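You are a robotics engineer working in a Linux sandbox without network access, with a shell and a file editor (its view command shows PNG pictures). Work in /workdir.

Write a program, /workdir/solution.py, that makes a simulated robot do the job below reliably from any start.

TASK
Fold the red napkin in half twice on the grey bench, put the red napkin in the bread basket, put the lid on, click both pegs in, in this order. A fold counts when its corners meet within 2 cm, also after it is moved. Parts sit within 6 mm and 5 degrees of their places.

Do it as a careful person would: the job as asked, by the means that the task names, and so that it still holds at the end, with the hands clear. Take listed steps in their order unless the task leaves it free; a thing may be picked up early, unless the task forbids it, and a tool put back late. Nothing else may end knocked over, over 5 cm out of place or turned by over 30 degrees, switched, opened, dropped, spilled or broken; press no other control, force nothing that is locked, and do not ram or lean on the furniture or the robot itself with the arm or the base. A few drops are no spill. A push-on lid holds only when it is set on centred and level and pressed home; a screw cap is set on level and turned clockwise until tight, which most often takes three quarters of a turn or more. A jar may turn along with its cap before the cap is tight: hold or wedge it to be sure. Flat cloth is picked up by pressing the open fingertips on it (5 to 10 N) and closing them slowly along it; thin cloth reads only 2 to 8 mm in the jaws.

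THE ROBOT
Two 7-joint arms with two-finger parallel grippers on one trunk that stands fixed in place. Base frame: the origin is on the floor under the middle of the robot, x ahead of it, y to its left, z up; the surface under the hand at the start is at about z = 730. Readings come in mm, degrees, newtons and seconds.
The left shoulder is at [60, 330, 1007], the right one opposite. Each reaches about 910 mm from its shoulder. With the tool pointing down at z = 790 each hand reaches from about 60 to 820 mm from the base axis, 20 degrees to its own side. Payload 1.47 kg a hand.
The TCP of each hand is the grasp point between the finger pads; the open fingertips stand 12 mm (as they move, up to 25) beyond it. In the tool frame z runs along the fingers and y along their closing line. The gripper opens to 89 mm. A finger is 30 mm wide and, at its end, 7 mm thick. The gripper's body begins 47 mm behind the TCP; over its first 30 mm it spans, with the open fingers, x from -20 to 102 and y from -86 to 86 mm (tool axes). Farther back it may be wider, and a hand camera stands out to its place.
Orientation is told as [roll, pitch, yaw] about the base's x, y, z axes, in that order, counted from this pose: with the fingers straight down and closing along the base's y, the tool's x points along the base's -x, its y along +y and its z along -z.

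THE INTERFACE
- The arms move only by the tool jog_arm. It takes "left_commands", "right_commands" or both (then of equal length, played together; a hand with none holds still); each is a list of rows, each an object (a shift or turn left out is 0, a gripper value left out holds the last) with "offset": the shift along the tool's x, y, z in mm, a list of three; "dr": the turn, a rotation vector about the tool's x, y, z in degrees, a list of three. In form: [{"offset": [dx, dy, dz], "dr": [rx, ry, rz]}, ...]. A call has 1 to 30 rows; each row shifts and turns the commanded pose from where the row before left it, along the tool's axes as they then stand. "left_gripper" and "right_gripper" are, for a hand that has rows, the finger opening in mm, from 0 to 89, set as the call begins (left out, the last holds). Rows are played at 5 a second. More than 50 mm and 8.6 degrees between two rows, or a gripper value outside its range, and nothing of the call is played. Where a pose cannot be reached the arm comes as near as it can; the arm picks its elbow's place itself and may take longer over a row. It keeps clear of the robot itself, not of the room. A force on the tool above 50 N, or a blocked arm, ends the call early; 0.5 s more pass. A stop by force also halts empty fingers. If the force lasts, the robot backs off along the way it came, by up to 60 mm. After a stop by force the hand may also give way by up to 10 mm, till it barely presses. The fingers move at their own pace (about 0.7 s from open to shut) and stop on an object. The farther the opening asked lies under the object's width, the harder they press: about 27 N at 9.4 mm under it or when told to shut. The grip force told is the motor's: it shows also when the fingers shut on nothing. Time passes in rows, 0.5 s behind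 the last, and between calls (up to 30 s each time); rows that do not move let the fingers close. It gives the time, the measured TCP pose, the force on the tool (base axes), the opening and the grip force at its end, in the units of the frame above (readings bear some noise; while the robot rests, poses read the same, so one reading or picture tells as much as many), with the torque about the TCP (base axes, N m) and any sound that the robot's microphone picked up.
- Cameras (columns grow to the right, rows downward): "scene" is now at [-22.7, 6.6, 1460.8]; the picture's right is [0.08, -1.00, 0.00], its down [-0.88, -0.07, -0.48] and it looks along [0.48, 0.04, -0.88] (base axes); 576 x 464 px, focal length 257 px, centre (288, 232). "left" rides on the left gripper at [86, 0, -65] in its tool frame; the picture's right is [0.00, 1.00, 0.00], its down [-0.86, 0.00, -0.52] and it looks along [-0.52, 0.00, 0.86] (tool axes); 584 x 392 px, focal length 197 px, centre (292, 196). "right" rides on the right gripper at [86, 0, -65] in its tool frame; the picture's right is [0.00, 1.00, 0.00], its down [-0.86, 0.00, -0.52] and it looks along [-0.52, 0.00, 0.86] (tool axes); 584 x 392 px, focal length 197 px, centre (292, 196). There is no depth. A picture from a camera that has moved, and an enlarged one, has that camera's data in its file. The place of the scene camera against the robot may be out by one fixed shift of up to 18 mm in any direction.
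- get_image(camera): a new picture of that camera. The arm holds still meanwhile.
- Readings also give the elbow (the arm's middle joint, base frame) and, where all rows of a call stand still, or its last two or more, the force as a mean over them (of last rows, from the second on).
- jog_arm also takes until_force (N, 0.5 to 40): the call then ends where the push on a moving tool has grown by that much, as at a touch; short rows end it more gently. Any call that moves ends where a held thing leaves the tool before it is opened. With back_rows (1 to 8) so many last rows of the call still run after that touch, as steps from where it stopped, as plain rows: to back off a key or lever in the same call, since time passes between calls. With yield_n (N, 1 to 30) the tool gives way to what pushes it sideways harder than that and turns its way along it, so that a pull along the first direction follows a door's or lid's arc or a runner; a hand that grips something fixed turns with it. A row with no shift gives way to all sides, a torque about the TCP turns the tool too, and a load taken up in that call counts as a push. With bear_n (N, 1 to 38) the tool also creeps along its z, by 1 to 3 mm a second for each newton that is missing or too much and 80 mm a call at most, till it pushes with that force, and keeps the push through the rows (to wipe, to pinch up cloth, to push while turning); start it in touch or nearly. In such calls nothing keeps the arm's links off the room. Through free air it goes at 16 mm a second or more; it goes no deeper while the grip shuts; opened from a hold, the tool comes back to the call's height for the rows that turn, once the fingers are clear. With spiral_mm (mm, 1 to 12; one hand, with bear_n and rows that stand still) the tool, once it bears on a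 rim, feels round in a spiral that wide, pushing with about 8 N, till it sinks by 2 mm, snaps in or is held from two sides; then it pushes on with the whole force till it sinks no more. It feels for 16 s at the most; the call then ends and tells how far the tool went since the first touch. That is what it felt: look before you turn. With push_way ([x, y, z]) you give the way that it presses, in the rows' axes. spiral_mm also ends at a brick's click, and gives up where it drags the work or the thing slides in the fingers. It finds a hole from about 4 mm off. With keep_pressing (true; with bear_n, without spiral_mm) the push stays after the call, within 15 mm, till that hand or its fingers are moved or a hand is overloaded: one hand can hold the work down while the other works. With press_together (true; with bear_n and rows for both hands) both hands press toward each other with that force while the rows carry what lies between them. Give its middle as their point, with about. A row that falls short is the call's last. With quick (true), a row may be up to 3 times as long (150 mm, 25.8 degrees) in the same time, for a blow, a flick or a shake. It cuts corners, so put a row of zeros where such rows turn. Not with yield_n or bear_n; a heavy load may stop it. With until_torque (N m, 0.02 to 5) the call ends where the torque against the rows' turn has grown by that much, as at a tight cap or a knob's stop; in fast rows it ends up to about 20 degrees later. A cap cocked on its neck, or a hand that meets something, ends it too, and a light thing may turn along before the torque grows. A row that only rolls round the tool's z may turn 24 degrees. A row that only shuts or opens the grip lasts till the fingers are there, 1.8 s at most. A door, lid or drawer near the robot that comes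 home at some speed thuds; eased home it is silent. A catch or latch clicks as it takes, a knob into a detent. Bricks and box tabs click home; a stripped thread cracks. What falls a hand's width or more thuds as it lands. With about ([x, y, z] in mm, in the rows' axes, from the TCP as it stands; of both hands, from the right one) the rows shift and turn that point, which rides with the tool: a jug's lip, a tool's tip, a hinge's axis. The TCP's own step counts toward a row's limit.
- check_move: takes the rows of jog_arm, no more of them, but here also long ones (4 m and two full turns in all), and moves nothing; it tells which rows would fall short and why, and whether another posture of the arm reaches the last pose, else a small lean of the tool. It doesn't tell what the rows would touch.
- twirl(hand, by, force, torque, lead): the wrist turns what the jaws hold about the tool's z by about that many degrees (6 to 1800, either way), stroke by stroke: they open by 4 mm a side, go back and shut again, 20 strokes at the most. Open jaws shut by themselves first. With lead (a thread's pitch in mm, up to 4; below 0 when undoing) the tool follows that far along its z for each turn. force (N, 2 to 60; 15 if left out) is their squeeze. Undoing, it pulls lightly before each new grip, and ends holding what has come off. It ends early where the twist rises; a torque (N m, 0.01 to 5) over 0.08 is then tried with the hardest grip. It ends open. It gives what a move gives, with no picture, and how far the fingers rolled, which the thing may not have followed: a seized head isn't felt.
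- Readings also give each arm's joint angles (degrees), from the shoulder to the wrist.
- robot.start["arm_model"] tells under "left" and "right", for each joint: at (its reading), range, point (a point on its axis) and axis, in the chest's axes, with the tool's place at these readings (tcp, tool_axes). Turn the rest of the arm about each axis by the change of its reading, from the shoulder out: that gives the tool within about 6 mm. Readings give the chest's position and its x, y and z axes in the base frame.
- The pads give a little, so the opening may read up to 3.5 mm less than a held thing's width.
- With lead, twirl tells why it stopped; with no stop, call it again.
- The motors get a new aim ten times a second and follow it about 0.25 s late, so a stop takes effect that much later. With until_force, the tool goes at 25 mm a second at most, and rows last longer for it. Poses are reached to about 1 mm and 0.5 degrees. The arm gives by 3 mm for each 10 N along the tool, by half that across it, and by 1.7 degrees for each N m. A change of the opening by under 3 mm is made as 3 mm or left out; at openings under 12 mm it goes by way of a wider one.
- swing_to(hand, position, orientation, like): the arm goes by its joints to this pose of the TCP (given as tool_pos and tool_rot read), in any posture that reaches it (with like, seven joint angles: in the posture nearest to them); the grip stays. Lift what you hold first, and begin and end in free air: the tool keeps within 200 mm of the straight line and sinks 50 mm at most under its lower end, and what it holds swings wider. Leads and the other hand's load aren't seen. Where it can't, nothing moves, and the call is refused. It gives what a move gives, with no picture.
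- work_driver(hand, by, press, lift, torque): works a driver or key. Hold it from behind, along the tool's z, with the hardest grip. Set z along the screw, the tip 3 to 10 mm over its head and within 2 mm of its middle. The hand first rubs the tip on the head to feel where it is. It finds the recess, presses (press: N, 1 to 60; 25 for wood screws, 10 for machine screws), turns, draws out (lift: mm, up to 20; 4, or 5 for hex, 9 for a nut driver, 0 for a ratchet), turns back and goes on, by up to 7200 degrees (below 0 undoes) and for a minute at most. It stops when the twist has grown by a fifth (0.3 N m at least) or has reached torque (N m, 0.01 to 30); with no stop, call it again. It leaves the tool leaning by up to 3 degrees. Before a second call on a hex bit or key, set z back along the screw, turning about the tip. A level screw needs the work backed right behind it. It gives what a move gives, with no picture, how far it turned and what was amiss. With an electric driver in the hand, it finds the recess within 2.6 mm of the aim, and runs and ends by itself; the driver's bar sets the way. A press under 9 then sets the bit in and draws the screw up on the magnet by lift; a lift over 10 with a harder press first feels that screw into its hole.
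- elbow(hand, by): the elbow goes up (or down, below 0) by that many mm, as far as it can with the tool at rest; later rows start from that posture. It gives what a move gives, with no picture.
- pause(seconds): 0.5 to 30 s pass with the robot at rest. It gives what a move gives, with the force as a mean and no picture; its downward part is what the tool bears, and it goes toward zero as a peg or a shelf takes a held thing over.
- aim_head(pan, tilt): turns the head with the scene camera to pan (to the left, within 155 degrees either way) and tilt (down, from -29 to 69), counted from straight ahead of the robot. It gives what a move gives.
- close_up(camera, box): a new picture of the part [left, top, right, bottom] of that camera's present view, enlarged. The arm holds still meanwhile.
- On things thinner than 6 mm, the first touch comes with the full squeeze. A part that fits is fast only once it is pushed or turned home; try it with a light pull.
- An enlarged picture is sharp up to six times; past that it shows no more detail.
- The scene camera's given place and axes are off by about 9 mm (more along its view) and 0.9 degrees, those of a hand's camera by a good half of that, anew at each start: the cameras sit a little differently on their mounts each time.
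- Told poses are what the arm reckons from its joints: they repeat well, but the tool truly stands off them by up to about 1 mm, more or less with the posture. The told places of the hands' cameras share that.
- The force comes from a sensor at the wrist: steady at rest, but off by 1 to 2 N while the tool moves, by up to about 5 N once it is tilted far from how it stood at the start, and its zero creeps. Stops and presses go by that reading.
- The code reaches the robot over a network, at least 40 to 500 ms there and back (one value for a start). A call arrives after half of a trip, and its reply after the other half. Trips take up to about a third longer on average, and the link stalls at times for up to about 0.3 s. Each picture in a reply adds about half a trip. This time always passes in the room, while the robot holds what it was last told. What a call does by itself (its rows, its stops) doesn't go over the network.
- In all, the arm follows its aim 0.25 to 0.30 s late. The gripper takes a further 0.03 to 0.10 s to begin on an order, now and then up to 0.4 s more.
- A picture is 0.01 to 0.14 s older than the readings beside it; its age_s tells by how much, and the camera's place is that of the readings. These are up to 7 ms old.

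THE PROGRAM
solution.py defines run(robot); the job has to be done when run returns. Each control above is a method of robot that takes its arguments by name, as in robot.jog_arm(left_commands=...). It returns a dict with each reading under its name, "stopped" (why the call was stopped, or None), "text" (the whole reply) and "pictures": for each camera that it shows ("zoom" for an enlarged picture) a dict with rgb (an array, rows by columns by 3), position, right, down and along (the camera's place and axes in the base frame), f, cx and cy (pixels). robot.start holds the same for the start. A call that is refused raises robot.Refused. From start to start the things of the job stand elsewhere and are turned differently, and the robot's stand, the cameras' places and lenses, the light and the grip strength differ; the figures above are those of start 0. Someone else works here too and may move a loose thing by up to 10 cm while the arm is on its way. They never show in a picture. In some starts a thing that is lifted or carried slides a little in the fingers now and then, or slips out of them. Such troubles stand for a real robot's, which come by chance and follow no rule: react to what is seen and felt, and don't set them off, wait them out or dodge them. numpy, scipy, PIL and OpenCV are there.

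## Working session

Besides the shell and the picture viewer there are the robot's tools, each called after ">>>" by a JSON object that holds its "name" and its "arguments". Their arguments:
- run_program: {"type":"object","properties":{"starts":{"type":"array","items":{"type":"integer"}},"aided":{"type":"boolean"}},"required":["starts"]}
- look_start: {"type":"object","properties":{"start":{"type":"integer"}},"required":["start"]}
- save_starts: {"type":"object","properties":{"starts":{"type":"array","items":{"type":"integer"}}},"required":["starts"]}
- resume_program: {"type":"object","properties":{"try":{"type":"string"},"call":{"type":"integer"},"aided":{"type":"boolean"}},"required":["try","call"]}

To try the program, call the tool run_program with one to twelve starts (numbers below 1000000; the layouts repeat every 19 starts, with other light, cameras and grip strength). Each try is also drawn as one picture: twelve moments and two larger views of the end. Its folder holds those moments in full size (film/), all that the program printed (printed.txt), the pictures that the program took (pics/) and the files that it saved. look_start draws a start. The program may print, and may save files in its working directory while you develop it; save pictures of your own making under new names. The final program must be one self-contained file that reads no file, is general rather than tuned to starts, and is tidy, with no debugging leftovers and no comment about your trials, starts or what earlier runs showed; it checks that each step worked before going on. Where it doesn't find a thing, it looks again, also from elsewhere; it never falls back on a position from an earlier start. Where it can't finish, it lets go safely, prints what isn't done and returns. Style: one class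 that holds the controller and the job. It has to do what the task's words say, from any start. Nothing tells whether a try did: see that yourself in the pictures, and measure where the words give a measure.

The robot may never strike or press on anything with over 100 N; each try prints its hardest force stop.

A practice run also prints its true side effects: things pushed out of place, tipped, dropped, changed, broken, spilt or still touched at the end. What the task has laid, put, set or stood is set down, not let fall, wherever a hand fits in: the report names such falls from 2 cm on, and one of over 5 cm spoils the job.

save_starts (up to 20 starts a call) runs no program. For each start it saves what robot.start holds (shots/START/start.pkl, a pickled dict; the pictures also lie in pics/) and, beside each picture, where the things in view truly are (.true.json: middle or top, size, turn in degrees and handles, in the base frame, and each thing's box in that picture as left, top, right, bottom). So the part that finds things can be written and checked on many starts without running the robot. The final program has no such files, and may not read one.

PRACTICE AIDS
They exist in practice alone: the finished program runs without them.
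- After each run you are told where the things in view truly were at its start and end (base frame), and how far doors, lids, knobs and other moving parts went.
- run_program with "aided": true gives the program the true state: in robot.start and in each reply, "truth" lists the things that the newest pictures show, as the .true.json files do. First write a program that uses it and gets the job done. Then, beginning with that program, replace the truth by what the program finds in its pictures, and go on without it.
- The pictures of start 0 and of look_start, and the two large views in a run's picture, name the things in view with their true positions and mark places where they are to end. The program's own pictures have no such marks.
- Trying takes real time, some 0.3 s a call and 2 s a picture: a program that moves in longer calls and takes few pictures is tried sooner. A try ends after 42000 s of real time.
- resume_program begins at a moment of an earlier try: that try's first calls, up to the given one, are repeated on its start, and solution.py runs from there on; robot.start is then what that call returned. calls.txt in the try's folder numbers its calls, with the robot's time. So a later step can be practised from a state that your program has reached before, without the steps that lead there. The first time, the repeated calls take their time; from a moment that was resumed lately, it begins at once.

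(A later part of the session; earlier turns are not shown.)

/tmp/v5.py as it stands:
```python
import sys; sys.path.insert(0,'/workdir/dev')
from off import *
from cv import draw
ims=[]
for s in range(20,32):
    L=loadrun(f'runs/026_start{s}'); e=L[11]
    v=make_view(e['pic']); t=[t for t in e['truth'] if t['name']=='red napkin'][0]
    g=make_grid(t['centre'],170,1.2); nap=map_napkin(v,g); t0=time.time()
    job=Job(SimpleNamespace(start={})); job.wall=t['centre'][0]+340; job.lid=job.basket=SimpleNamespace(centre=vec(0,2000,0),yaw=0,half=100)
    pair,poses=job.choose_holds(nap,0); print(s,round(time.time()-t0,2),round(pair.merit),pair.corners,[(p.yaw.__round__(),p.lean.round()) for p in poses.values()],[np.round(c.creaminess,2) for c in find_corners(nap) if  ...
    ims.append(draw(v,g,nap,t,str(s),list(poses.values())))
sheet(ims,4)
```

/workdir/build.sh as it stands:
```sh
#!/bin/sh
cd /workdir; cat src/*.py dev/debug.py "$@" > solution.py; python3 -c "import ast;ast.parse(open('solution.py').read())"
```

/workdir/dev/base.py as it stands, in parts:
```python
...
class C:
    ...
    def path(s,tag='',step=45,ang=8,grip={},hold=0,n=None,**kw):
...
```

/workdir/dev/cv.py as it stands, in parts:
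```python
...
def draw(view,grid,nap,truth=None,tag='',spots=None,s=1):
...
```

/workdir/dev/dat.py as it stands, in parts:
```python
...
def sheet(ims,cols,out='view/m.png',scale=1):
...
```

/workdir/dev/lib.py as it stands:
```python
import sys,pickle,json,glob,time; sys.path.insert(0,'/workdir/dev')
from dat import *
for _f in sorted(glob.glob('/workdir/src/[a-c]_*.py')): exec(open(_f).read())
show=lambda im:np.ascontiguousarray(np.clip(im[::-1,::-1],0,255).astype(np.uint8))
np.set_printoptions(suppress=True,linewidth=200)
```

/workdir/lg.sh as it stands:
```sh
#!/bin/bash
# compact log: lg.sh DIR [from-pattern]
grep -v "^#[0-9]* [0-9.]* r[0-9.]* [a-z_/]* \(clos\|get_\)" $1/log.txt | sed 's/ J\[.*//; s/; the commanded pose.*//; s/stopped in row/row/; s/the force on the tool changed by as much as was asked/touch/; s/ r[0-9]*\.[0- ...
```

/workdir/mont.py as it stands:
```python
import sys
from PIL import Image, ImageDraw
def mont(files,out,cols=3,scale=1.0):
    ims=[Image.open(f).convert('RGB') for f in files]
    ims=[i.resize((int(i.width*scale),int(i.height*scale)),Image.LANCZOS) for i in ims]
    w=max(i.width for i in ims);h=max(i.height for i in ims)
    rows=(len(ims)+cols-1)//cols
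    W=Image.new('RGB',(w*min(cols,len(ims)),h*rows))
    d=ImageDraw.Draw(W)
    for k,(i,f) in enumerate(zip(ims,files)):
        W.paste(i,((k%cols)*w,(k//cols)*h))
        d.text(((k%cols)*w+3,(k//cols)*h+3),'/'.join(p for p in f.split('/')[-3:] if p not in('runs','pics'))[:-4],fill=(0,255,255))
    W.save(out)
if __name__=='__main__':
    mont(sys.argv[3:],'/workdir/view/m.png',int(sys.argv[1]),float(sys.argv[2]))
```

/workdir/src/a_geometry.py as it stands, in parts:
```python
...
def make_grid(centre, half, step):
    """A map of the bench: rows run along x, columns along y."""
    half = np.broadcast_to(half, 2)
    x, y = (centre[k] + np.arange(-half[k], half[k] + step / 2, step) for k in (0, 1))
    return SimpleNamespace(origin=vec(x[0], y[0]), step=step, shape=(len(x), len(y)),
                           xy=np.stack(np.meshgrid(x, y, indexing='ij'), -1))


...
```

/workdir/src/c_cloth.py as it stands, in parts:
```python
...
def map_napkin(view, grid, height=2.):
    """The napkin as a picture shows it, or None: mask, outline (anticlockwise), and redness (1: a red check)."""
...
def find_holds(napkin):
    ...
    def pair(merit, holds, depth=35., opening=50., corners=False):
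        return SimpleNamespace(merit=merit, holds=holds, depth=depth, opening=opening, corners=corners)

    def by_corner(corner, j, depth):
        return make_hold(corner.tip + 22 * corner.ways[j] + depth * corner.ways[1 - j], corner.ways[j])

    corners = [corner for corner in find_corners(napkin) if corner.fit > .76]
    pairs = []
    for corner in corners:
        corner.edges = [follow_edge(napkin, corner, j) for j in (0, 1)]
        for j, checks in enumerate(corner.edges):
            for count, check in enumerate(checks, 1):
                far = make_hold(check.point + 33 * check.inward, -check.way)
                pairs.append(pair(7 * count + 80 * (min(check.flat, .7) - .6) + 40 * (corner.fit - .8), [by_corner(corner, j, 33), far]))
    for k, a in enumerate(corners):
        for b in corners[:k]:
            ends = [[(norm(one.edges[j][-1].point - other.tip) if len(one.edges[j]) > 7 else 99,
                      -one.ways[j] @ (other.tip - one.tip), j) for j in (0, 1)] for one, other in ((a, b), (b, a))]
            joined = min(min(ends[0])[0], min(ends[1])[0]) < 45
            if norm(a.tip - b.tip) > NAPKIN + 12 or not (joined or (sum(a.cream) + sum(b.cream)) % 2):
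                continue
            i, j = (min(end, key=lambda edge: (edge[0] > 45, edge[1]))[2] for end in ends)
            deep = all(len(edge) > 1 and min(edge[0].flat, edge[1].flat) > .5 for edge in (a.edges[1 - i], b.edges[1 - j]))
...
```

View /workdir/view/m.png

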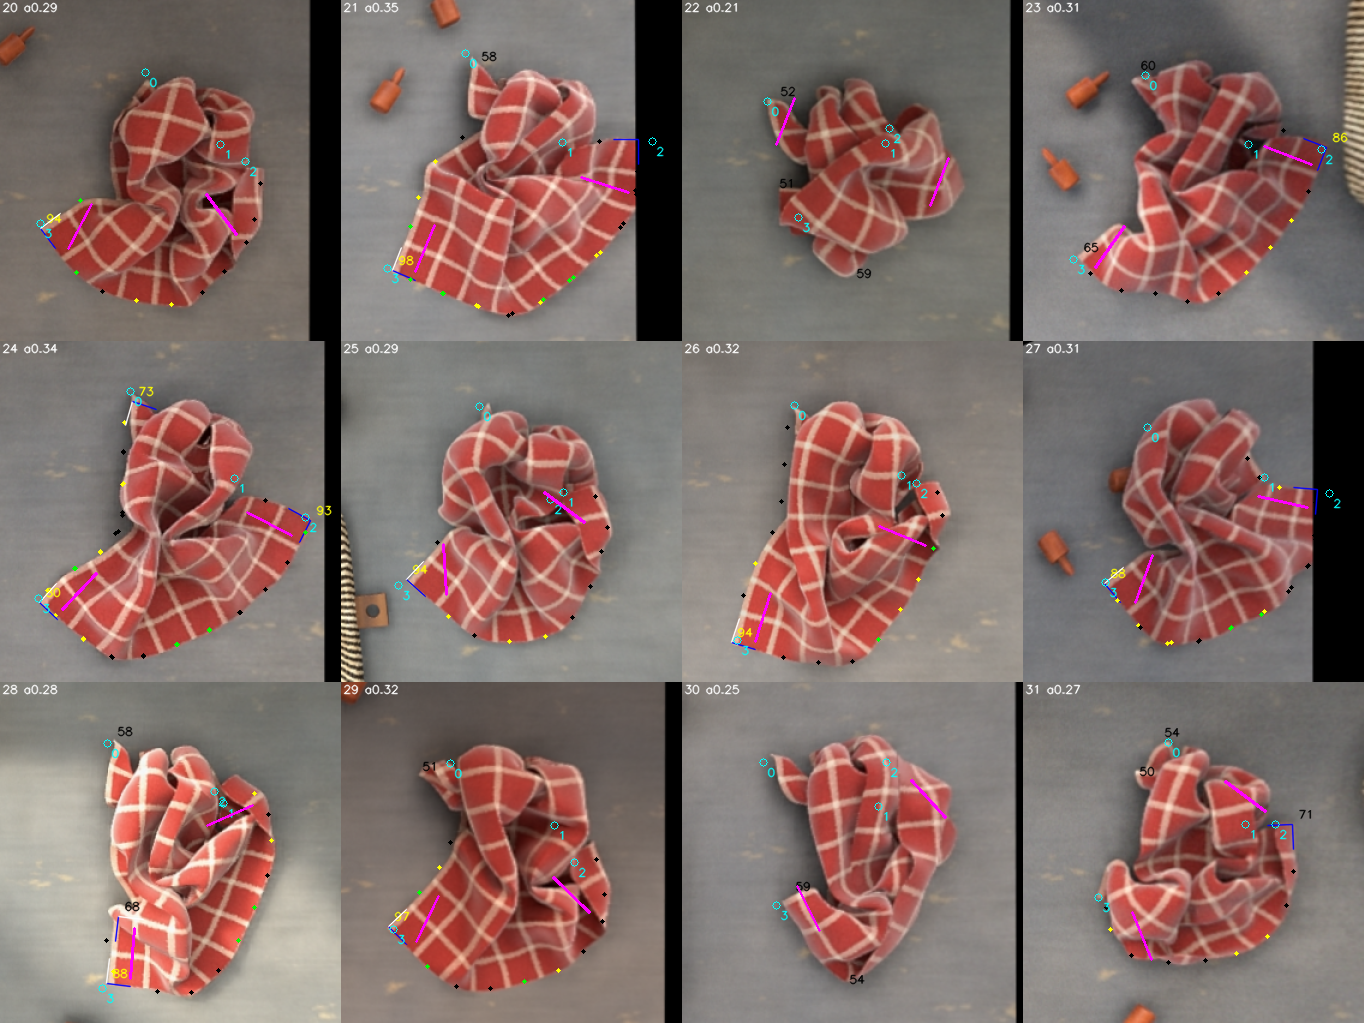

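```bash
cd /workdir; python3 - <<'E'
s=open('/workdir/src/c_cloth.py').read()
s=s.replace('''                pairs.append(pair(7 * count + 80 * (min(check.flat, .7) - .6) + 40 * (corner.fit - .8), [by_corner(corner, j, 33), far]))
''','''                merit = 7 * count - 3 * sum(other.flat < .45 for other in checks[:count]) + 120 * (min(check.flat, .65) - .5)
                pairs.append(pair(min(merit, 70) + 40 * (corner.fit - .8), [by_corner(corner, j, 33), far]))
''')
open('/workdir/src/c_cloth.py','w').write(s)
E
python3 /tmp/v5.py | cut -c1-12 | tr '\n' ';'; ./build.sh dev/k2.py
cat > dev/looks.py <<'E'
import sys; sys.path.insert(0,'/workdir/dev')
from cv import *
def load(d):
    try: L=pickle.load(open(d+'/looks.pkl','rb'))
    except FileNotFoundError: return []
    for e in L: e['view'].rgb=cv2.imdecode(e['view'].rgb,1)[:,:,::-1].copy()
    return L
def pic(e,tag,half=235,s=.55):
    c=e['truth']['centre'] if e['truth'] else e['zone']; g=make_grid(c,half,1.2); nap=map_napkin(e['view'],g)
    return draw(e['view'],g,nap,e['truth'],tag+' '+e['tag'],e.get('spots'),s)
if __name__=='__main__':
    run=sys.argv[1]; ims=[]; cols=int(sys.argv[2]); s=float(sys.argv[3])
    for st in sys.argv[4:]:
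        L=load(f'runs/{run}_start{st}'); L=[e for k,e in enumerate(L) if e['tag'][0]=='p' and (k+1==len(L) or L[k+1]['tag']!=e['tag'])]
        row=[pic(e,st,s=s) for e in L][:cols]; ims+=row+[np.zeros((4,4,3),np.uint8)]*(cols-len(row))
    sheet(ims,cols)
E
```

```text
20 0.52 17 F;21 0.62 44 F;22 0.23 14 F;23 0.53 33 F;24 1.08 81 T;25 0.46 44 F;26 0.66 64 F;27 0.51 39 F;28 0.55 46 F;29 0.56 17 F;30 0.18 14 F;31 0.21 14 F;
```

>>> {"name": "run_program", "arguments": {"starts": [20,21,22,23,24,25,26,27,28,29,30,31], "aided": true}}

```text
start 20: the program ran to its end; ended at 199 s after 100 calls; force stops 0; side effects: none; picture: runs/040_start20/film.png
truly, at the start (base frame, mm): red napkin middle [487.0, -15.0, 752.0], its own corners [[581.0, 15.0, 745.0], [512.0, -66.0, 731.0], [494.0, -62.0, 778.0], [433.0, 114.0, 731.0]], 26% lying open; grey bench top [525.0, 40.0, 730.0], turned -90.0 degrees; bread basket top [464.0, -425.0, 734.0], turned -170.0 degrees; bread basket middle [464.0, -425.0, 757.0], turned -170.0 degrees; woven basket lid middle [439.0, 481.0, 757.0], turned -178.0 degrees; red lid peg middle [617.0, 142.0, 740.0], turned 132.0 degrees; red lid peg middle [373.0, 201.0, 740.0], turned 159.0 degrees
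truly, at the end (base frame, mm): red napkin middle [606.0, -49.0, 740.0], its own corners [[532.0, -67.0, 731.0], [597.0, -155.0, 775.0], [479.0, -73.0, 731.0], [694.0, 95.0, 731.0]], 32% lying open; grey bench top [525.0, 40.0, 730.0], turned -90.0 degrees; bread basket top [464.0, -425.0, 734.0], turned -170.0 degrees; bread basket middle [464.0, -425.0, 757.0], turned -170.0 degrees; woven basket lid middle [439.0, 481.0, 757.0], turned -178.0 degrees; red lid peg middle [672.0, 252.0, 741.0], turned -91.0 degrees; red lid peg middle [373.0, 253.0, 741.0], turned -91.0 degrees

start 21: the program ran to its end; ended at 161 s after 85 calls; force stops 0; side effects: none; picture: runs/040_start21/film.png
truly, at the start (base frame, mm): red napkin middle [526.0, -34.0, 748.0], its own corners [[641.0, 12.0, 734.0], [553.0, -87.0, 731.0], [552.0, -162.0, 749.0], [427.0, 89.0, 731.0]], 32% lying open; bread basket top [602.0, -346.0, 734.0], turned -153.0 degrees; bread basket middle [602.0, -346.0, 757.0], turned -153.0 degrees; woven basket lid middle [458.0, 342.0, 757.0], turned 16.0 degrees; red lid peg middle [607.0, 93.0, 740.0], turned 148.0 degrees; red lid peg middle [692.0, 43.0, 740.0], turned -157.0 degrees
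truly, at the end (base frame, mm): red napkin middle [526.0, -35.0, 747.0], its own corners [[641.0, 12.0, 734.0], [553.0, -87.0, 731.0], [548.0, -156.0, 732.0], [427.0, 89.0, 731.0]], 32% lying open; grey bench top [575.0, -10.0, 730.0], turned -90.0 degrees; bread basket top [602.0, -346.0, 734.0], turned -153.0 degrees; bread basket middle [602.0, -346.0, 757.0], turned -153.0 degrees; woven basket lid middle [458.0, 342.0, 757.0], turned 16.0 degrees; red lid peg middle [717.0, 247.0, 741.0], turned -91.0 degrees; red lid peg middle [707.0, 310.0, 741.0], turned 99.0 degrees
truly, parts that move: second right window handle turns from 0 (shut) to 90 (open) degrees: 0 at the start, 0 to 0 on the way, 0 at the end

start 22: the program ran to its end; ended at 128 s after 67 calls; force stops 0; side effects: none; picture: runs/040_start22/film.png
truly, at the start (base frame, mm): red napkin middle [404.0, 1.0, 751.0], its own corners [[472.0, 85.0, 732.0], [430.0, -34.0, 730.0], [445.0, -37.0, 731.0], [356.0, 54.0, 731.0]], 20% lying open; grey bench top [475.0, -10.0, 730.0], turned -90.0 degrees; bread basket top [458.0, -444.0, 734.0], turned 134.0 degrees; bread basket middle [458.0, -444.0, 757.0], turned 134.0 degrees; woven basket lid middle [377.0, 337.0, 757.0], turned -94.0 degrees; red lid peg middle [705.0, 162.0, 740.0], turned 73.0 degrees; red lid peg middle [691.0, 292.0, 740.0], turned 101.0 degrees
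truly, at the end (base frame, mm): red napkin middle [399.0, 2.0, 746.0], its own corners [[455.0, 89.0, 731.0], [433.0, -39.0, 731.0], [450.0, -54.0, 731.0], [358.0, 55.0, 731.0]], 20% lying open; grey bench top [475.0, -10.0, 730.0], turned -90.0 degrees; bread basket top [458.0, -444.0, 734.0], turned 134.0 degrees; bread basket middle [458.0, -444.0, 757.0], turned 134.0 degrees; woven basket lid middle [377.0, 337.0, 757.0], turned -94.0 degrees; red lid peg middle [705.0, 162.0, 740.0], turned 73.0 degrees; red lid peg middle [691.0, 292.0, 740.0], turned 101.0 degrees

start 23: the program ran to its end; ended at 227 s after 108 calls; force stops 0; side effects: none; picture: runs/040_start23/film.png
truly, at the start (base frame, mm): red napkin middle [526.0, 38.0, 750.0], its own corners [[620.0, 85.0, 731.0], [551.0, -18.0, 731.0], [546.0, -89.0, 735.0], [436.0, 157.0, 731.0]], 30% lying open; grey bench top [575.0, 40.0, 730.0], turned -90.0 degrees; bread basket top [597.0, -228.0, 734.0], turned -92.0 degrees; bread basket middle [597.0, -228.0, 757.0], turned -92.0 degrees; woven basket lid middle [470.0, 400.0, 757.0], turned -95.0 degrees; red lid peg middle [524.0, 177.0, 740.0], turned -141.0 degrees; red lid peg middle [602.0, 145.0, 740.0], turned 126.0 degrees
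truly, at the end (base frame, mm): red napkin middle [569.0, 65.0, 738.0], its own corners [[421.0, 41.0, 731.0], [561.0, -46.0, 731.0], [420.0, 36.0, 731.0], [656.0, 230.0, 731.0]], 38% lying open; grey bench top [575.0, 40.0, 730.0], turned -90.0 degrees; bread basket top [597.0, -228.0, 734.0], turned -92.0 degrees; bread basket middle [597.0, -228.0, 757.0], turned -92.0 degrees; woven basket lid middle [472.0, 456.0, 757.0], turned -5.0 degrees; red lid peg middle [648.0, 371.0, 741.0], turned -91.0 degrees; red lid peg middle [720.0, 317.0, 741.0], turned 99.0 degrees

start 24: the program ran to its end; ended at 189 s after 99 calls; force stops 0; side effects: none; picture: runs/040_start24/film.png
truly, at the start (base frame, mm): red napkin middle [521.0, -2.0, 752.0], its own corners [[640.0, 37.0, 731.0], [553.0, -67.0, 731.0], [514.0, -139.0, 731.0], [433.0, 129.0, 731.0]], 32% lying open; grey bench top [625.0, -10.0, 730.0], turned -90.0 degrees; bread basket top [653.0, -404.0, 734.0], turned -131.0 degrees; bread basket middle [653.0, -404.0, 757.0], turned -131.0 degrees; woven basket lid middle [503.0, 380.0, 757.0], turned -88.0 degrees; red lid peg middle [751.0, 239.0, 740.0], turned -43.0 degrees; red lid peg middle [724.0, 111.0, 740.0], turned -176.0 degrees
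truly, at the end (base frame, mm): red napkin middle [515.0, 2.0, 750.0], its own corners [[637.0, 36.0, 731.0], [552.0, -67.0, 731.0], [514.0, -138.0, 731.0], [407.0, 127.0, 731.0]], 34% lying open; grey bench top [625.0, -10.0, 730.0], turned -90.0 degrees; bread basket top [653.0, -404.0, 734.0], turned -131.0 degrees; bread basket middle [653.0, -404.0, 757.0], turned -131.0 degrees; woven basket lid middle [503.0, 380.0, 757.0], turned -88.0 degrees; red lid peg middle [724.0, 336.0, 741.0], turned 147.0 degrees; red lid peg middle [716.0, 393.0, 741.0], turned -91.0 degrees
truly, parts that move: second right window handle turns from 0 (shut) to 90 (open) degrees: 0 at the start, 0 to 0 on the way, 0 at the end

start 25: the program ran to its end; ended at 226 s after 106 calls; force stops 14, the hardest at 67 N; side effects: none; picture: runs/040_start25/film.png
truly, at the start (base frame, mm): red napkin middle [458.0, 159.0, 755.0], its own corners [[562.0, 190.0, 732.0], [476.0, 106.0, 730.0], [470.0, 123.0, 753.0], [383.0, 271.0, 731.0]], 27% lying open; grey bench top [475.0, 140.0, 730.0], turned -90.0 degrees; bread basket top [446.0, -278.0, 734.0], turned 143.0 degrees; bread basket middle [446.0, -278.0, 757.0], turned 143.0 degrees; woven basket lid middle [339.0, 449.0, 757.0], turned 6.0 degrees; red lid peg middle [582.0, 475.0, 740.0], turned 138.0 degrees; red lid peg middle [682.0, 176.0, 740.0], turned -163.0 degrees
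truly, at the end (base frame, mm): red napkin middle [458.0, 159.0, 755.0], its own corners [[562.0, 190.0, 732.0], [476.0, 106.0, 730.0], [470.0, 123.0, 753.0], [383.0, 271.0, 731.0]], 27% lying open; grey bench top [475.0, 140.0, 730.0], turned -90.0 degrees; bread basket top [446.0, -278.0, 734.0], turned 143.0 degrees; bread basket middle [446.0, -278.0, 757.0], turned 143.0 degrees; woven basket lid middle [339.0, 449.0, 757.0], turned 6.0 degrees; red lid peg middle [582.0, 475.0, 740.0], turned 138.0 degrees; red lid peg middle [682.0, 176.0, 740.0], turned -163.0 degrees
truly, parts that move: second left window handle turns from 0 (shut) to 90 (open) degrees: 0 at the start, 0 to 0 on the way, 0 at the end
ERR cannot access local variable 'mid' where it is not associated with a value

start 26: the program ran to its end; ended at 139 s after 67 calls; force stops 0; side effects: none; picture: runs/040_start26/film.png
truly, at the start (base frame, mm): red napkin middle [433.0, 115.0, 750.0], its own corners [[538.0, 172.0, 735.0], [468.0, 65.0, 731.0], [461.0, 59.0, 758.0], [303.0, 229.0, 731.0]], 31% lying open; grey bench top [525.0, 140.0, 730.0], turned -90.0 degrees; bread basket top [569.0, -302.0, 734.0], turned -31.0 degrees; bread basket middle [569.0, -302.0, 757.0], turned -31.0 degrees; woven basket lid middle [417.0, 485.0, 757.0], turned 6.0 degrees; red lid peg middle [606.0, 457.0, 740.0], turned 66.0 degrees; red lid peg middle [790.0, 425.0, 740.0], turned -79.0 degrees
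truly, at the end (base frame, mm): red napkin middle [436.0, 111.0, 746.0], its own corners [[544.0, 165.0, 735.0], [468.0, 77.0, 730.0], [466.0, 21.0, 746.0], [348.0, 235.0, 731.0]], 30% lying open; grey bench top [525.0, 140.0, 730.0], turned -90.0 degrees; bread basket top [569.0, -302.0, 734.0], turned -31.0 degrees; bread basket middle [569.0, -302.0, 757.0], turned -31.0 degrees; woven basket lid middle [417.0, 485.0, 757.0], turned 6.0 degrees; red lid peg middle [606.0, 457.0, 740.0], turned 66.0 degrees; red lid peg middle [790.0, 425.0, 740.0], turned -79.0 degrees

start 27: the program ran to its end; ended at 199 s after 155 calls; force stops 0; side effects: none; picture: runs/040_start27/film.png
truly, at the start (base frame, mm): red napkin middle [694.0, -37.0, 753.0], its own corners [[778.0, 8.0, 731.0], [728.0, -110.0, 731.0], [712.0, -175.0, 731.0], [622.0, 50.0, 731.0]], 30% lying open; grey bench top [725.0, -60.0, 730.0], turned -90.0 degrees; bread basket top [651.0, -429.0, 734.0], turned -115.0 degrees; bread basket middle [651.0, -429.0, 757.0], turned -115.0 degrees; woven basket lid middle [683.0, 369.0, 757.0], turned 31.0 degrees; red lid peg middle [723.0, 25.0, 740.0], turned -171.0 degrees; red lid peg middle [647.0, 99.0, 740.0], turned 36.0 degrees
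truly, at the end (base frame, mm): red napkin middle [694.0, -37.0, 753.0], its own corners [[778.0, 8.0, 731.0], [728.0, -110.0, 731.0], [712.0, -175.0, 731.0], [622.0, 50.0, 731.0]], 30% lying open; grey bench top [725.0, -60.0, 730.0], turned -90.0 degrees; bread basket top [651.0, -429.0, 734.0], turned -115.0 degrees; bread basket middle [651.0, -429.0, 757.0], turned -115.0 degrees; woven basket lid middle [683.0, 369.0, 757.0], turned 31.0 degrees; red lid peg middle [723.0, 25.0, 740.0], turned -171.0 degrees; red lid peg middle [647.0, 99.0, 740.0], turned 36.0 degrees
ERR cannot access local variable 'mid' where it is not associated with a value

start 28: the program ran to its end; ended at 249 s after 161 calls; force stops 0; side effects: none; picture: runs/040_start28/film.png
truly, at the start (base frame, mm): red napkin middle [446.0, 128.0, 751.0], its own corners [[553.0, 190.0, 738.0], [494.0, 74.0, 731.0], [505.0, 88.0, 750.0], [309.0, 195.0, 731.0]], 28% lying open; grey bench top [475.0, 140.0, 730.0], turned -90.0 degrees; bread basket top [379.0, -209.0, 734.0], turned -9.0 degrees; bread basket middle [379.0, -209.0, 757.0], turned -9.0 degrees; woven basket lid middle [397.0, 599.0, 757.0], turned -107.0 degrees; red lid peg middle [365.0, 352.0, 740.0], turned 22.0 degrees; red lid peg middle [260.0, 217.0, 740.0], turned 82.0 degrees
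truly, at the end (base frame, mm): red napkin middle [352.0, 150.0, 733.0], its own corners [[482.0, 339.0, 731.0], [527.0, 11.0, 731.0], [242.0, 29.0, 748.0], [315.0, 282.0, 731.0]], 77% lying open; grey bench top [475.0, 140.0, 730.0], turned -90.0 degrees; bread basket top [379.0, -209.0, 734.0], turned -9.0 degrees; bread basket middle [379.0, -209.0, 757.0], turned -9.0 degrees; woven basket lid middle [397.0, 599.0, 757.0], turned -107.0 degrees; red lid peg middle [369.0, 389.0, 741.0], turned -137.0 degrees; red lid peg middle [279.0, 398.0, 741.0], turned 91.0 degrees

start 29: the program ran to its end; ended at 191 s after 90 calls; force stops 0; side effects: none; picture: runs/040_start29/film.png
truly, at the start (base frame, mm): red napkin middle [500.0, -1.0, 751.0], its own corners [[588.0, 59.0, 731.0], [526.0, -45.0, 731.0], [488.0, -45.0, 767.0], [422.0, 116.0, 731.0]], 28% lying open; grey bench top [525.0, 40.0, 730.0], turned -90.0 degrees; bread basket top [584.0, -372.0, 734.0], turned -115.0 degrees; bread basket middle [584.0, -372.0, 757.0], turned -115.0 degrees; woven basket lid middle [422.0, 401.0, 757.0], turned -99.0 degrees; red lid peg middle [373.0, 209.0, 740.0], turned 10.0 degrees; red lid peg middle [665.0, 147.0, 740.0], turned 152.0 degrees
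truly, at the end (base frame, mm): red napkin middle [504.0, -4.0, 745.0], its own corners [[609.0, 53.0, 731.0], [540.0, -50.0, 731.0], [480.0, -41.0, 733.0], [414.0, 120.0, 731.0]], 30% lying open; grey bench top [525.0, 40.0, 730.0], turned -90.0 degrees; bread basket top [584.0, -372.0, 734.0], turned -115.0 degrees; bread basket middle [584.0, -372.0, 757.0], turned -115.0 degrees; woven basket lid middle [422.0, 401.0, 757.0], turned -99.0 degrees; red lid peg middle [598.0, 374.0, 741.0], turned 148.0 degrees; red lid peg middle [666.0, 255.0, 741.0], turned 100.0 degrees
truly, parts that move: second right window handle turns from 0 (shut) to 90 (open) degrees: 0 at the start, 0 to 0 on the way, 0 at the end

start 30: the program ran to its end; ended at 165 s after 85 calls; force stops 0; side effects: none; picture: runs/040_start30/film.png
truly, at the start (base frame, mm): red napkin middle [569.0, 9.0, 754.0], its own corners [[657.0, 98.0, 736.0], [614.0, -18.0, 731.0], [642.0, -4.0, 777.0], [515.0, 84.0, 731.0]], 22% lying open; bread basket top [631.0, -361.0, 734.0], turned 3.0 degrees; bread basket middle [631.0, -361.0, 757.0], turned 3.0 degrees; woven basket lid middle [511.0, 324.0, 757.0], turned -88.0 degrees; red lid peg middle [732.0, 328.0, 740.0], turned 2.0 degrees; red lid peg middle [820.0, 224.0, 740.0], turned 75.0 degrees
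truly, at the end (base frame, mm): red napkin middle [447.0, -31.0, 738.0], its own corners [[383.0, 123.0, 733.0], [593.0, 1.0, 733.0], [516.0, -53.0, 744.0], [521.0, -127.0, 731.0]], 35% lying open; grey bench top [625.0, -10.0, 730.0], turned -90.0 degrees; bread basket top [631.0, -361.0, 734.0], turned 3.0 degrees; bread basket middle [631.0, -361.0, 757.0], turned 3.0 degrees; woven basket lid middle [510.0, 360.0, 757.0], turned 5.0 degrees; red lid peg middle [732.0, 328.0, 740.0], turned 2.0 degrees; red lid peg middle [820.0, 224.0, 740.0], turned 75.0 degrees
truly, parts that move: second right window handle turns from 0 (shut) to 90 (open) degrees: 0 at the start, 0 to 0 on the way, 0 at the end; second left window handle turns from 0 (shut) to 90 (open) degrees: 0 at the start, 0 to 0 on the way, 0 at the end

start 31: the program ran to its end; ended at 205 s after 99 calls; force stops 0; side effects: none; picture: runs/040_start31/film.png
truly, at the start (base frame, mm): red napkin middle [487.0, 25.0, 752.0], its own corners [[596.0, 49.0, 731.0], [514.0, -28.0, 731.0], [513.0, -47.0, 752.0], [441.0, 119.0, 731.0]], 25% lying open; grey bench top [525.0, 40.0, 730.0], turned -90.0 degrees; bread basket top [549.0, -293.0, 734.0], turned -135.0 degrees; bread basket middle [549.0, -293.0, 757.0], turned -135.0 degrees; woven basket lid middle [550.0, 480.0, 757.0], turned -76.0 degrees; red lid peg middle [314.0, 85.0, 740.0], turned -36.0 degrees; red lid peg middle [293.0, 251.0, 740.0], turned 140.0 degrees
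truly, at the end (base frame, mm): red napkin middle [484.0, 25.0, 747.0], its own corners [[598.0, 48.0, 731.0], [525.0, -25.0, 730.0], [466.0, -128.0, 738.0], [428.0, 122.0, 731.0]], 29% lying open; grey bench top [525.0, 40.0, 730.0], turned -90.0 degrees; bread basket top [549.0, -293.0, 734.0], turned -135.0 degrees; bread basket middle [549.0, -293.0, 757.0], turned -135.0 degrees; woven basket lid middle [550.0, 480.0, 757.0], turned -76.0 degrees; red lid peg middle [384.0, 310.0, 741.0], turned -44.0 degrees; red lid peg middle [307.0, 307.0, 741.0], turned -91.0 degrees
```

```bash
cd /workdir; for s in 20 21 22 23 24 25 26 27 28 29 30 31; do echo "== $s: $(grep 'RES RETRY' runs/040_start$s/log.txt | cut -c11-50 | sort | uniq -c | tr -s ' \n' ' ')"; done; ./lg.sh runs/040_start24 200 | grep -A12 -m1 "RES holds"; ./lg.sh runs/040_start25 260 | grep -B3 -A2 -m1 "RES RETRY"
```

```text
== 20:  1 the napkin is not seen 4 the napkin was not caught 
== 21:  5 the napkin was not caught 
== 22:  5 the napkin was not caught 
== 23:  4 the napkin was not caught 
== 24:  5 the napkin was not caught 1 the peg was missed 
== 25:  8 stopped in row 12 (left hand): the force 6 stopped in row 13 (left hand): the force 
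== 26:  5 the napkin was not caught 
== 27:  14 the napkin is not seen 
== 28:  8 the napkin is not seen 3 the napkin was not caught 
== 29:  5 the napkin was not caught 
== 30:  4 the napkin was not caught 
== 31:  5 the napkin was not caught 1 the peg slipped out 
RES holds 55 35.0 False [(array([444., 93.]), 232, array([0., 0.])), (array([ 507., -100.]), 152, array([0., 0.]))]
#54 105.0 spread/pinch/travel left=12 right=12 leftG=50.0 rightG=50.0 l [443.2 94. 751. ] y-128 F[-0.1, -0.3, 0.4] o50.4/0 r [507. -99.8 750.1] y152 F[-0.2, -0.1, -0.5] o49.9/0
#55 106.0 spread/pinch/hold left=2 right=2 bear_n=8 l [443.2 93.9 745.6] y-128 F[-0.3, 0.0, 0.5] o50.4/0 r [507.2 -99.8 743.3] y152 F[-0.4, -0.2, -0.3] o49.9/0
#56 109.6 spread/pinch/hold left=1 right=1 leftG=0.0 rightG=0.0 bear_n=8 l [444.2 93.7 730.8] y-128 F[0.1, 0.7, 8.1] o1.6/28 r [508.8 -99. 730.8] y152 F[-2.1, -0.6, 7.3] o0.0/20
#57 110.4 spread/pinch left=1 right=1 l [442.3 93.9 739. ] y-128 F[-0.2, 0.0, 0.3] o1.6/27 r [ 507.4 -100.1 738.2] y152 F[-0.3, 0.1, -0.2] o0.0/19
RES RETRY the napkin was not caught
#58 111.2 recover left=1 l [443.3 94.4 750. ] y-128 F[-0.3, -0.3, 0.5] o1.6/28
#59 112.5 recover/hold left=1 leftG=60.0 l [443.4 94.3 749.9] y-128 F[-0.3, -0.3, 0.5] o59.5/0
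#60 113.9 recover/hold right=1 rightG=60.0 r [ 507.5 -100.2 738.2] y152 F[0.0, -0.2, -0.2] o60.0/0
#61 117.2 recover/rest/travel left=13 right=13 l [ 399.9 439.3 1009.7] y-90 F[0.0, -0.5, 0.5] o59.5/0 r [ 399.2 -440.1 1008.9] y90 F[-0.2, 0.2, -0.3] o60.0/0
#62 121.0 view_napkin/travel left=15 right=15 l [ 493. -26.5 1063.2] y-90 l[-0. 13.] F[-0.3, -0.3, 0.1] o59.5/0 r [ 400. -439.8 1009.8] y90 F[-0.3, -0.1, -0.2] o60.0/0
RES p1 call 63 t 121 sides 135 81 279 239 diag 216 234 open 0.32 top 75.0
MARK n4 call 63 t 121.0
MARK n0 call 17 t 29.0
#18 33.2 clear_zone/examine/look/travel left=11 leftG=40.0 l [646.7 86.3 850.8] y-90 F[-0.3, -0.3, 0.1] o40.5/0
#20 36.9 clear_zone/move_peg/take_peg/travel left=30 leftG=38.0 l [651.7 122.8 843.3] y-156 l[ 6. -1.] F[-0.2, 0.5, 1.2] o37.3/0 > stops so far: 1, the hardest at 55 N > row 12 (left hand): the force on the tool passed its limit at 55 N (the readings are from 
RES RETRY row 12 (left hand): the force on the tool passed its limit at 55 N (the readings are from after the stop)
#21 40.1 recover/rest/travel left=12 l [ 409.2 444.3 1021.2] y-91 l[-2. 1.] F[-0.3, -0.3, 0.6] o37.3/0 > stops so far: 1, the hardest at 55 N
#22 41.1 recover/rest/travel left=1 l [ 400.3 440.3 1009.6] y-90 F[-0.4, 0.0, 0.1] o37.3/0 > stops so far: 1, the hardest at 55 N
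```

```bash
cd /workdir; ./lg.sh runs/040_start24 200 | grep -B7 -A1 -m1 "peg was missed"; ./lg.sh runs/040_start31 200 | grep -B6 -m1 "slipped out";  ./lg.sh runs/040_start27 200 | grep -B4 -m1 "not seen"; grep "RES zone" runs/040_start21/log.txt; ls runs/040_start27/pics | sed -n 1,40p | grep png | tr '\n' ' '; grep -n "not seen" runs/040_start28/log.txt | head -1; ls runs/040_start28/pics | tail -4;  ls runs/040_start20/pics | tail -9 | tr '\n' ' '
```

```text
#16 27.3 view_napkin/travel left=11 right=11 l [ 492. -26.3 1062.8] y-90 l[-0. 13.] F[-0.1, -0.2, 0.3] o88.8/0 r [ 400.5 -440.8 1009.7] y90 F[-0.1, 0.2, -0.2] o88.8/0
RES p0 call 17 t 27 sides 135 81 279 226 diag 216 229 open 0.32 top 76.0
MARK n0 call 17 t 27.3
#18 31.2 clear_zone/examine/look/travel left=13 leftG=40.0 l [734.7 155. 852.4] y-90 F[-0.3, -0.1, 0.5] o40.4/0
#20 36.0 clear_zone/move_peg/take_peg/travel left=19 leftG=41.0 l [759.4 229.7 758.3] y149 F[-0.2, -0.3, 0.0] o40.4/0
#21 37.7 clear_zone/move_peg/take_peg left=5 until_force=8 l [759.2 230.5 731.4] y149 F[-0.5, -0.3, 0.3] o40.4/0
#22 38.9 clear_zone/move_peg/take_peg/hold left=1 leftG=0.0 l [759.3 230.5 731.5] y149 F[-0.5, -0.3, 0.2] o0.0/20
RES RETRY the peg was missed
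#23 40.1 recover/hold left=1 leftG=60.0 l [759.3 230.6 731.4] y149 F[-0.6, -0.3, 0.2] o60.0/0
#29 53.4 clear_zone/examine/look/travel left=10 leftG=40.0 l [316.7 -2.1 850.9] y-90 F[0.2, 0.0, 0.0] o38.4/0
#31 58.2 clear_zone/move_peg/take_peg/travel left=19 leftG=38.0 l [321.7 76.4 758.1] y144 F[0.2, -0.3, -0.3] o38.4/0
#32 59.9 clear_zone/move_peg/take_peg left=5 until_force=8 l [323.3 77.4 732.1] y144 F[0.1, 0.0, 0.1] o38.4/0
#33 61.2 clear_zone/move_peg/take_peg/hold left=1 leftG=0.0 l [323.4 77.4 732.1] y144 F[0.2, -0.1, 0.2] o20.9/28
#34 63.2 clear_zone/move_peg/travel left=15 l [342.3 163. 768.2] y106 F[0.3, -0.1, -0.1] o0.0/21 > row 7 (left hand): the held thing left the tool
#35 65.7 clear_zone/move_peg/travel left=9 l [373.8 302.3 742.6] y45 F[0.8, 0.4, -0.1] o0.0/21
RES RETRY the peg slipped out
RES zone [601. -10. 730.] 1023.0 namespace(centre=array([797., 186., 730.]), yaw=90.0) 2
#16 29.1 view_napkin/travel left=11 right=11 l [ 545.6 15.9 1063.4] y-90 l[ 0. 13.] F[-0.5, -0.1, 0.0] o88.8/0 r [ 399.4 -440. 1010.4] y90 F[-0.1, 0.1, 0.5] o88.8/0
#19 31.5 view_napkin/travel left=5 right=5 l [ 547.8 17.8 1062.8] y-90 l[ 0. 13.] F[-0.5, -0.2, 0.1] o88.8/0 r [ 400.6 -440. 1010.4] y90 F[-0.3, -0.1, 0.3] o88.8/0
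#22 33.8 view_napkin/travel left=5 right=5 l [ 550.6 19.9 1064. ] y-90 l[-0. 13.] F[-0.4, -0.2, 0.2] o88.8/0 r [ 399.5 -439.9 1009.3] y90 F[-0.2, 0.2, 0.2] o88.8/0
RES RETRY the napkin is not seen
RES zone [518.  -4. 730.] 873.0 namespace(centre=array([650., 232., 730.]), yaw=90.0) 2
000_left.png 000_right.png 000_scene.png 001_left.png 002_right.png 003_zoom.png 004_zoom.png 012_left.png 013_right.png 016_left.png 018_zoom.png 021_zoom.png 022_left.png 024_zoom.png 025_left.png 027_zoom.png 028_left.png 033_zoom.png 034_left.png 036_zoom.png 189:RES RETRY the napkin is not seen
188_zoom.json
188_zoom.png
189_left.json
189_left.png
116_zoom.png 117_left.json 117_left.png 120_zoom.json 120_zoom.png 121_left.json 121_left.png 124_zoom.json 124_zoom.png 
```

```bash
cd /workdir; ls runs/040_start24/pics | grep png | sed -n 10,16p | tr '\n' ' '; grep -n -B3 "not seen" runs/040_start20/log.txt | cut -c1-100; grep -m1 -B4 "not seen" runs/040_start28/log.txt | cut -c1-100;  python3 mont.py 3 .8 runs/040_start27/pics/018_zoom.png runs/040_start24/pics/020_zoom.png runs/040_start28/pics/188_zoom.png runs/040_start20/pics/116_zoom.png runs/040_start20/pics/124_zoom.png runs/040_start24/pics/018_zoom.png
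```

```text
016_left.png 018_zoom.png 021_zoom.png 023_zoom.png 032_zoom.png 035_zoom.png 037_zoom.png 239-      r [ 399.8 -440.6 1010.6] y90 l[ 0. -0.] F[0.2, 0.0, -0.2] o60.3/0 J[-17, -24, -1, 129, 0, 
240-#96 190.4 r1.1 view_napkin/picture clos camera=left box=[139, 30, 487, 264]
241-#97 190.4 r1.0 view_napkin/picture get_ camera=left
242:RES RETRY the napkin is not seen
      l [ 378.3  136.  1063.5] y-90 l[-0. 13.] F[0.0, 0.0, -0.3] o59.9/0 J[71, -15, -28, 110, -16, 9
      r [ 399.8 -440.2 1009.9] y90 l[0. 0.] F[-0.1, 0.0, -0.1] o59.6/0 J[13, -27, -25, 129, -12, 76,
#80 161.4 r0.5 view_napkin/picture clos camera=left box=[111, 9, 474, 253]
#81 161.4 r0.6 view_napkin/picture get_ camera=left
RES RETRY the napkin is not seenTraceback (most recent call last):
  File "/workdir/mont.py", line 15, in <module>
    mont(sys.argv[3:],'/workdir/view/m.png',int(sys.argv[1]),float(sys.argv[2]))
    ~~~~^^^^^^^^^^^^^^^^^^^^^^^^^^^^^^^^^^^^^^^^^^^^^^^^^^^^^^^^^^^^^^^^^^^^^^^^
  File "/workdir/mont.py", line 4, in mont
    ims=[Image.open(f).convert('RGB') for f in files]
         ~~~~~~~~~~^^^
    fp = builtins.open(filename, "rb")
FileNotFoundError: [Errno 2] No such file or directory: 'runs/040_start24/pics/020_zoom.png'
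```

View /workdir/view/m.png

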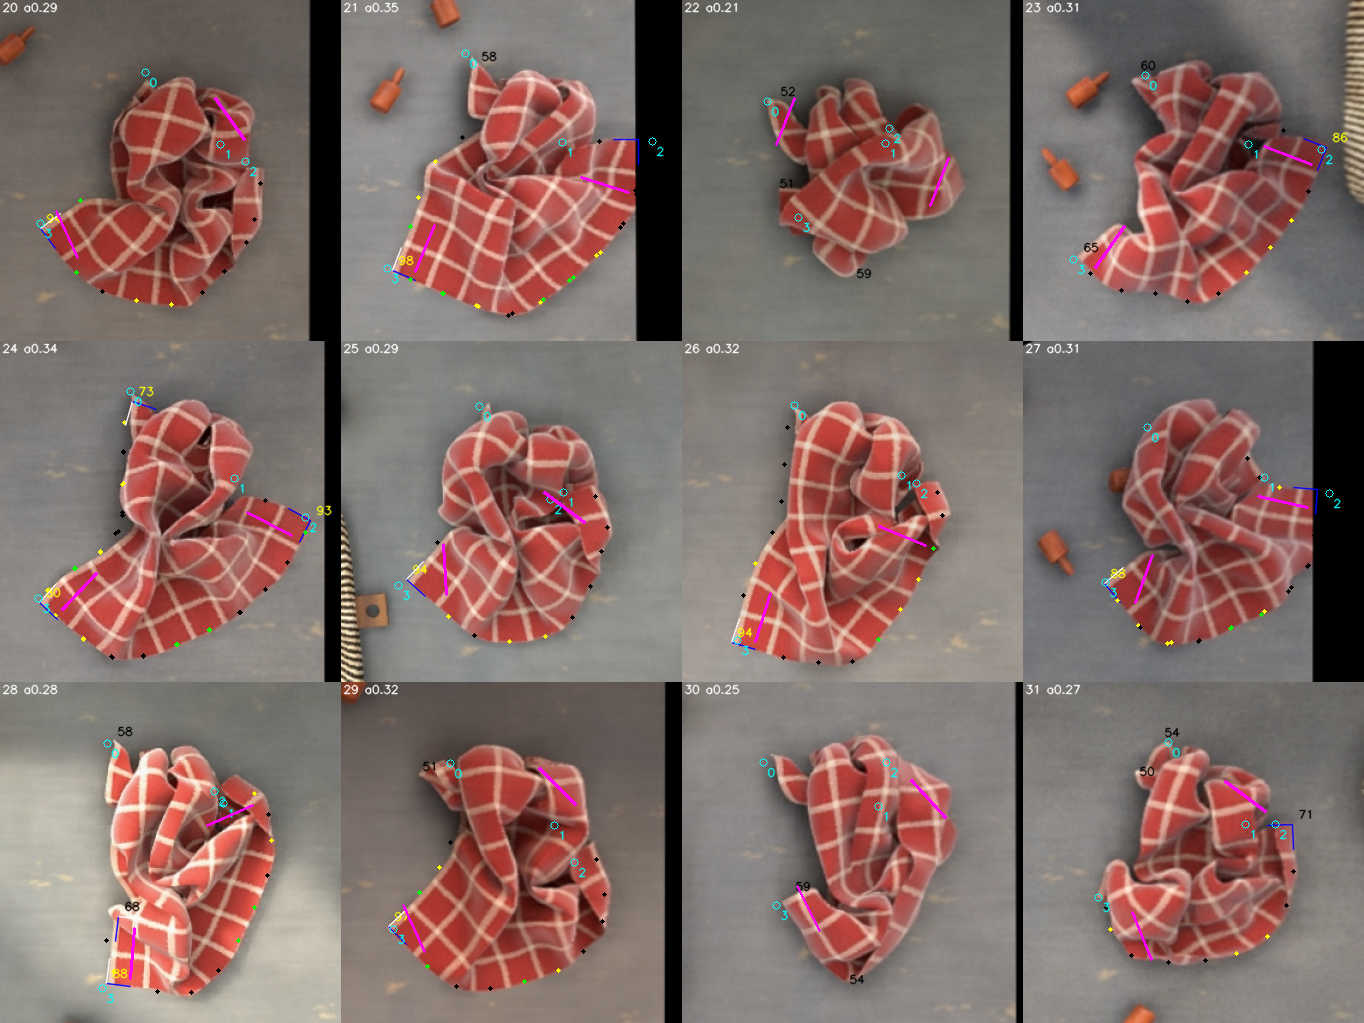

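```bash
cd /workdir; python3 mont.py 3 .8 runs/040_start27/pics/018_zoom.png runs/040_start28/pics/188_zoom.png runs/040_start20/pics/116_zoom.png runs/040_start24/pics/018_zoom.png runs/040_start24/pics/021_zoom.png runs/040_start24/pics/032_zoom.png
```

```text
(no output)
```

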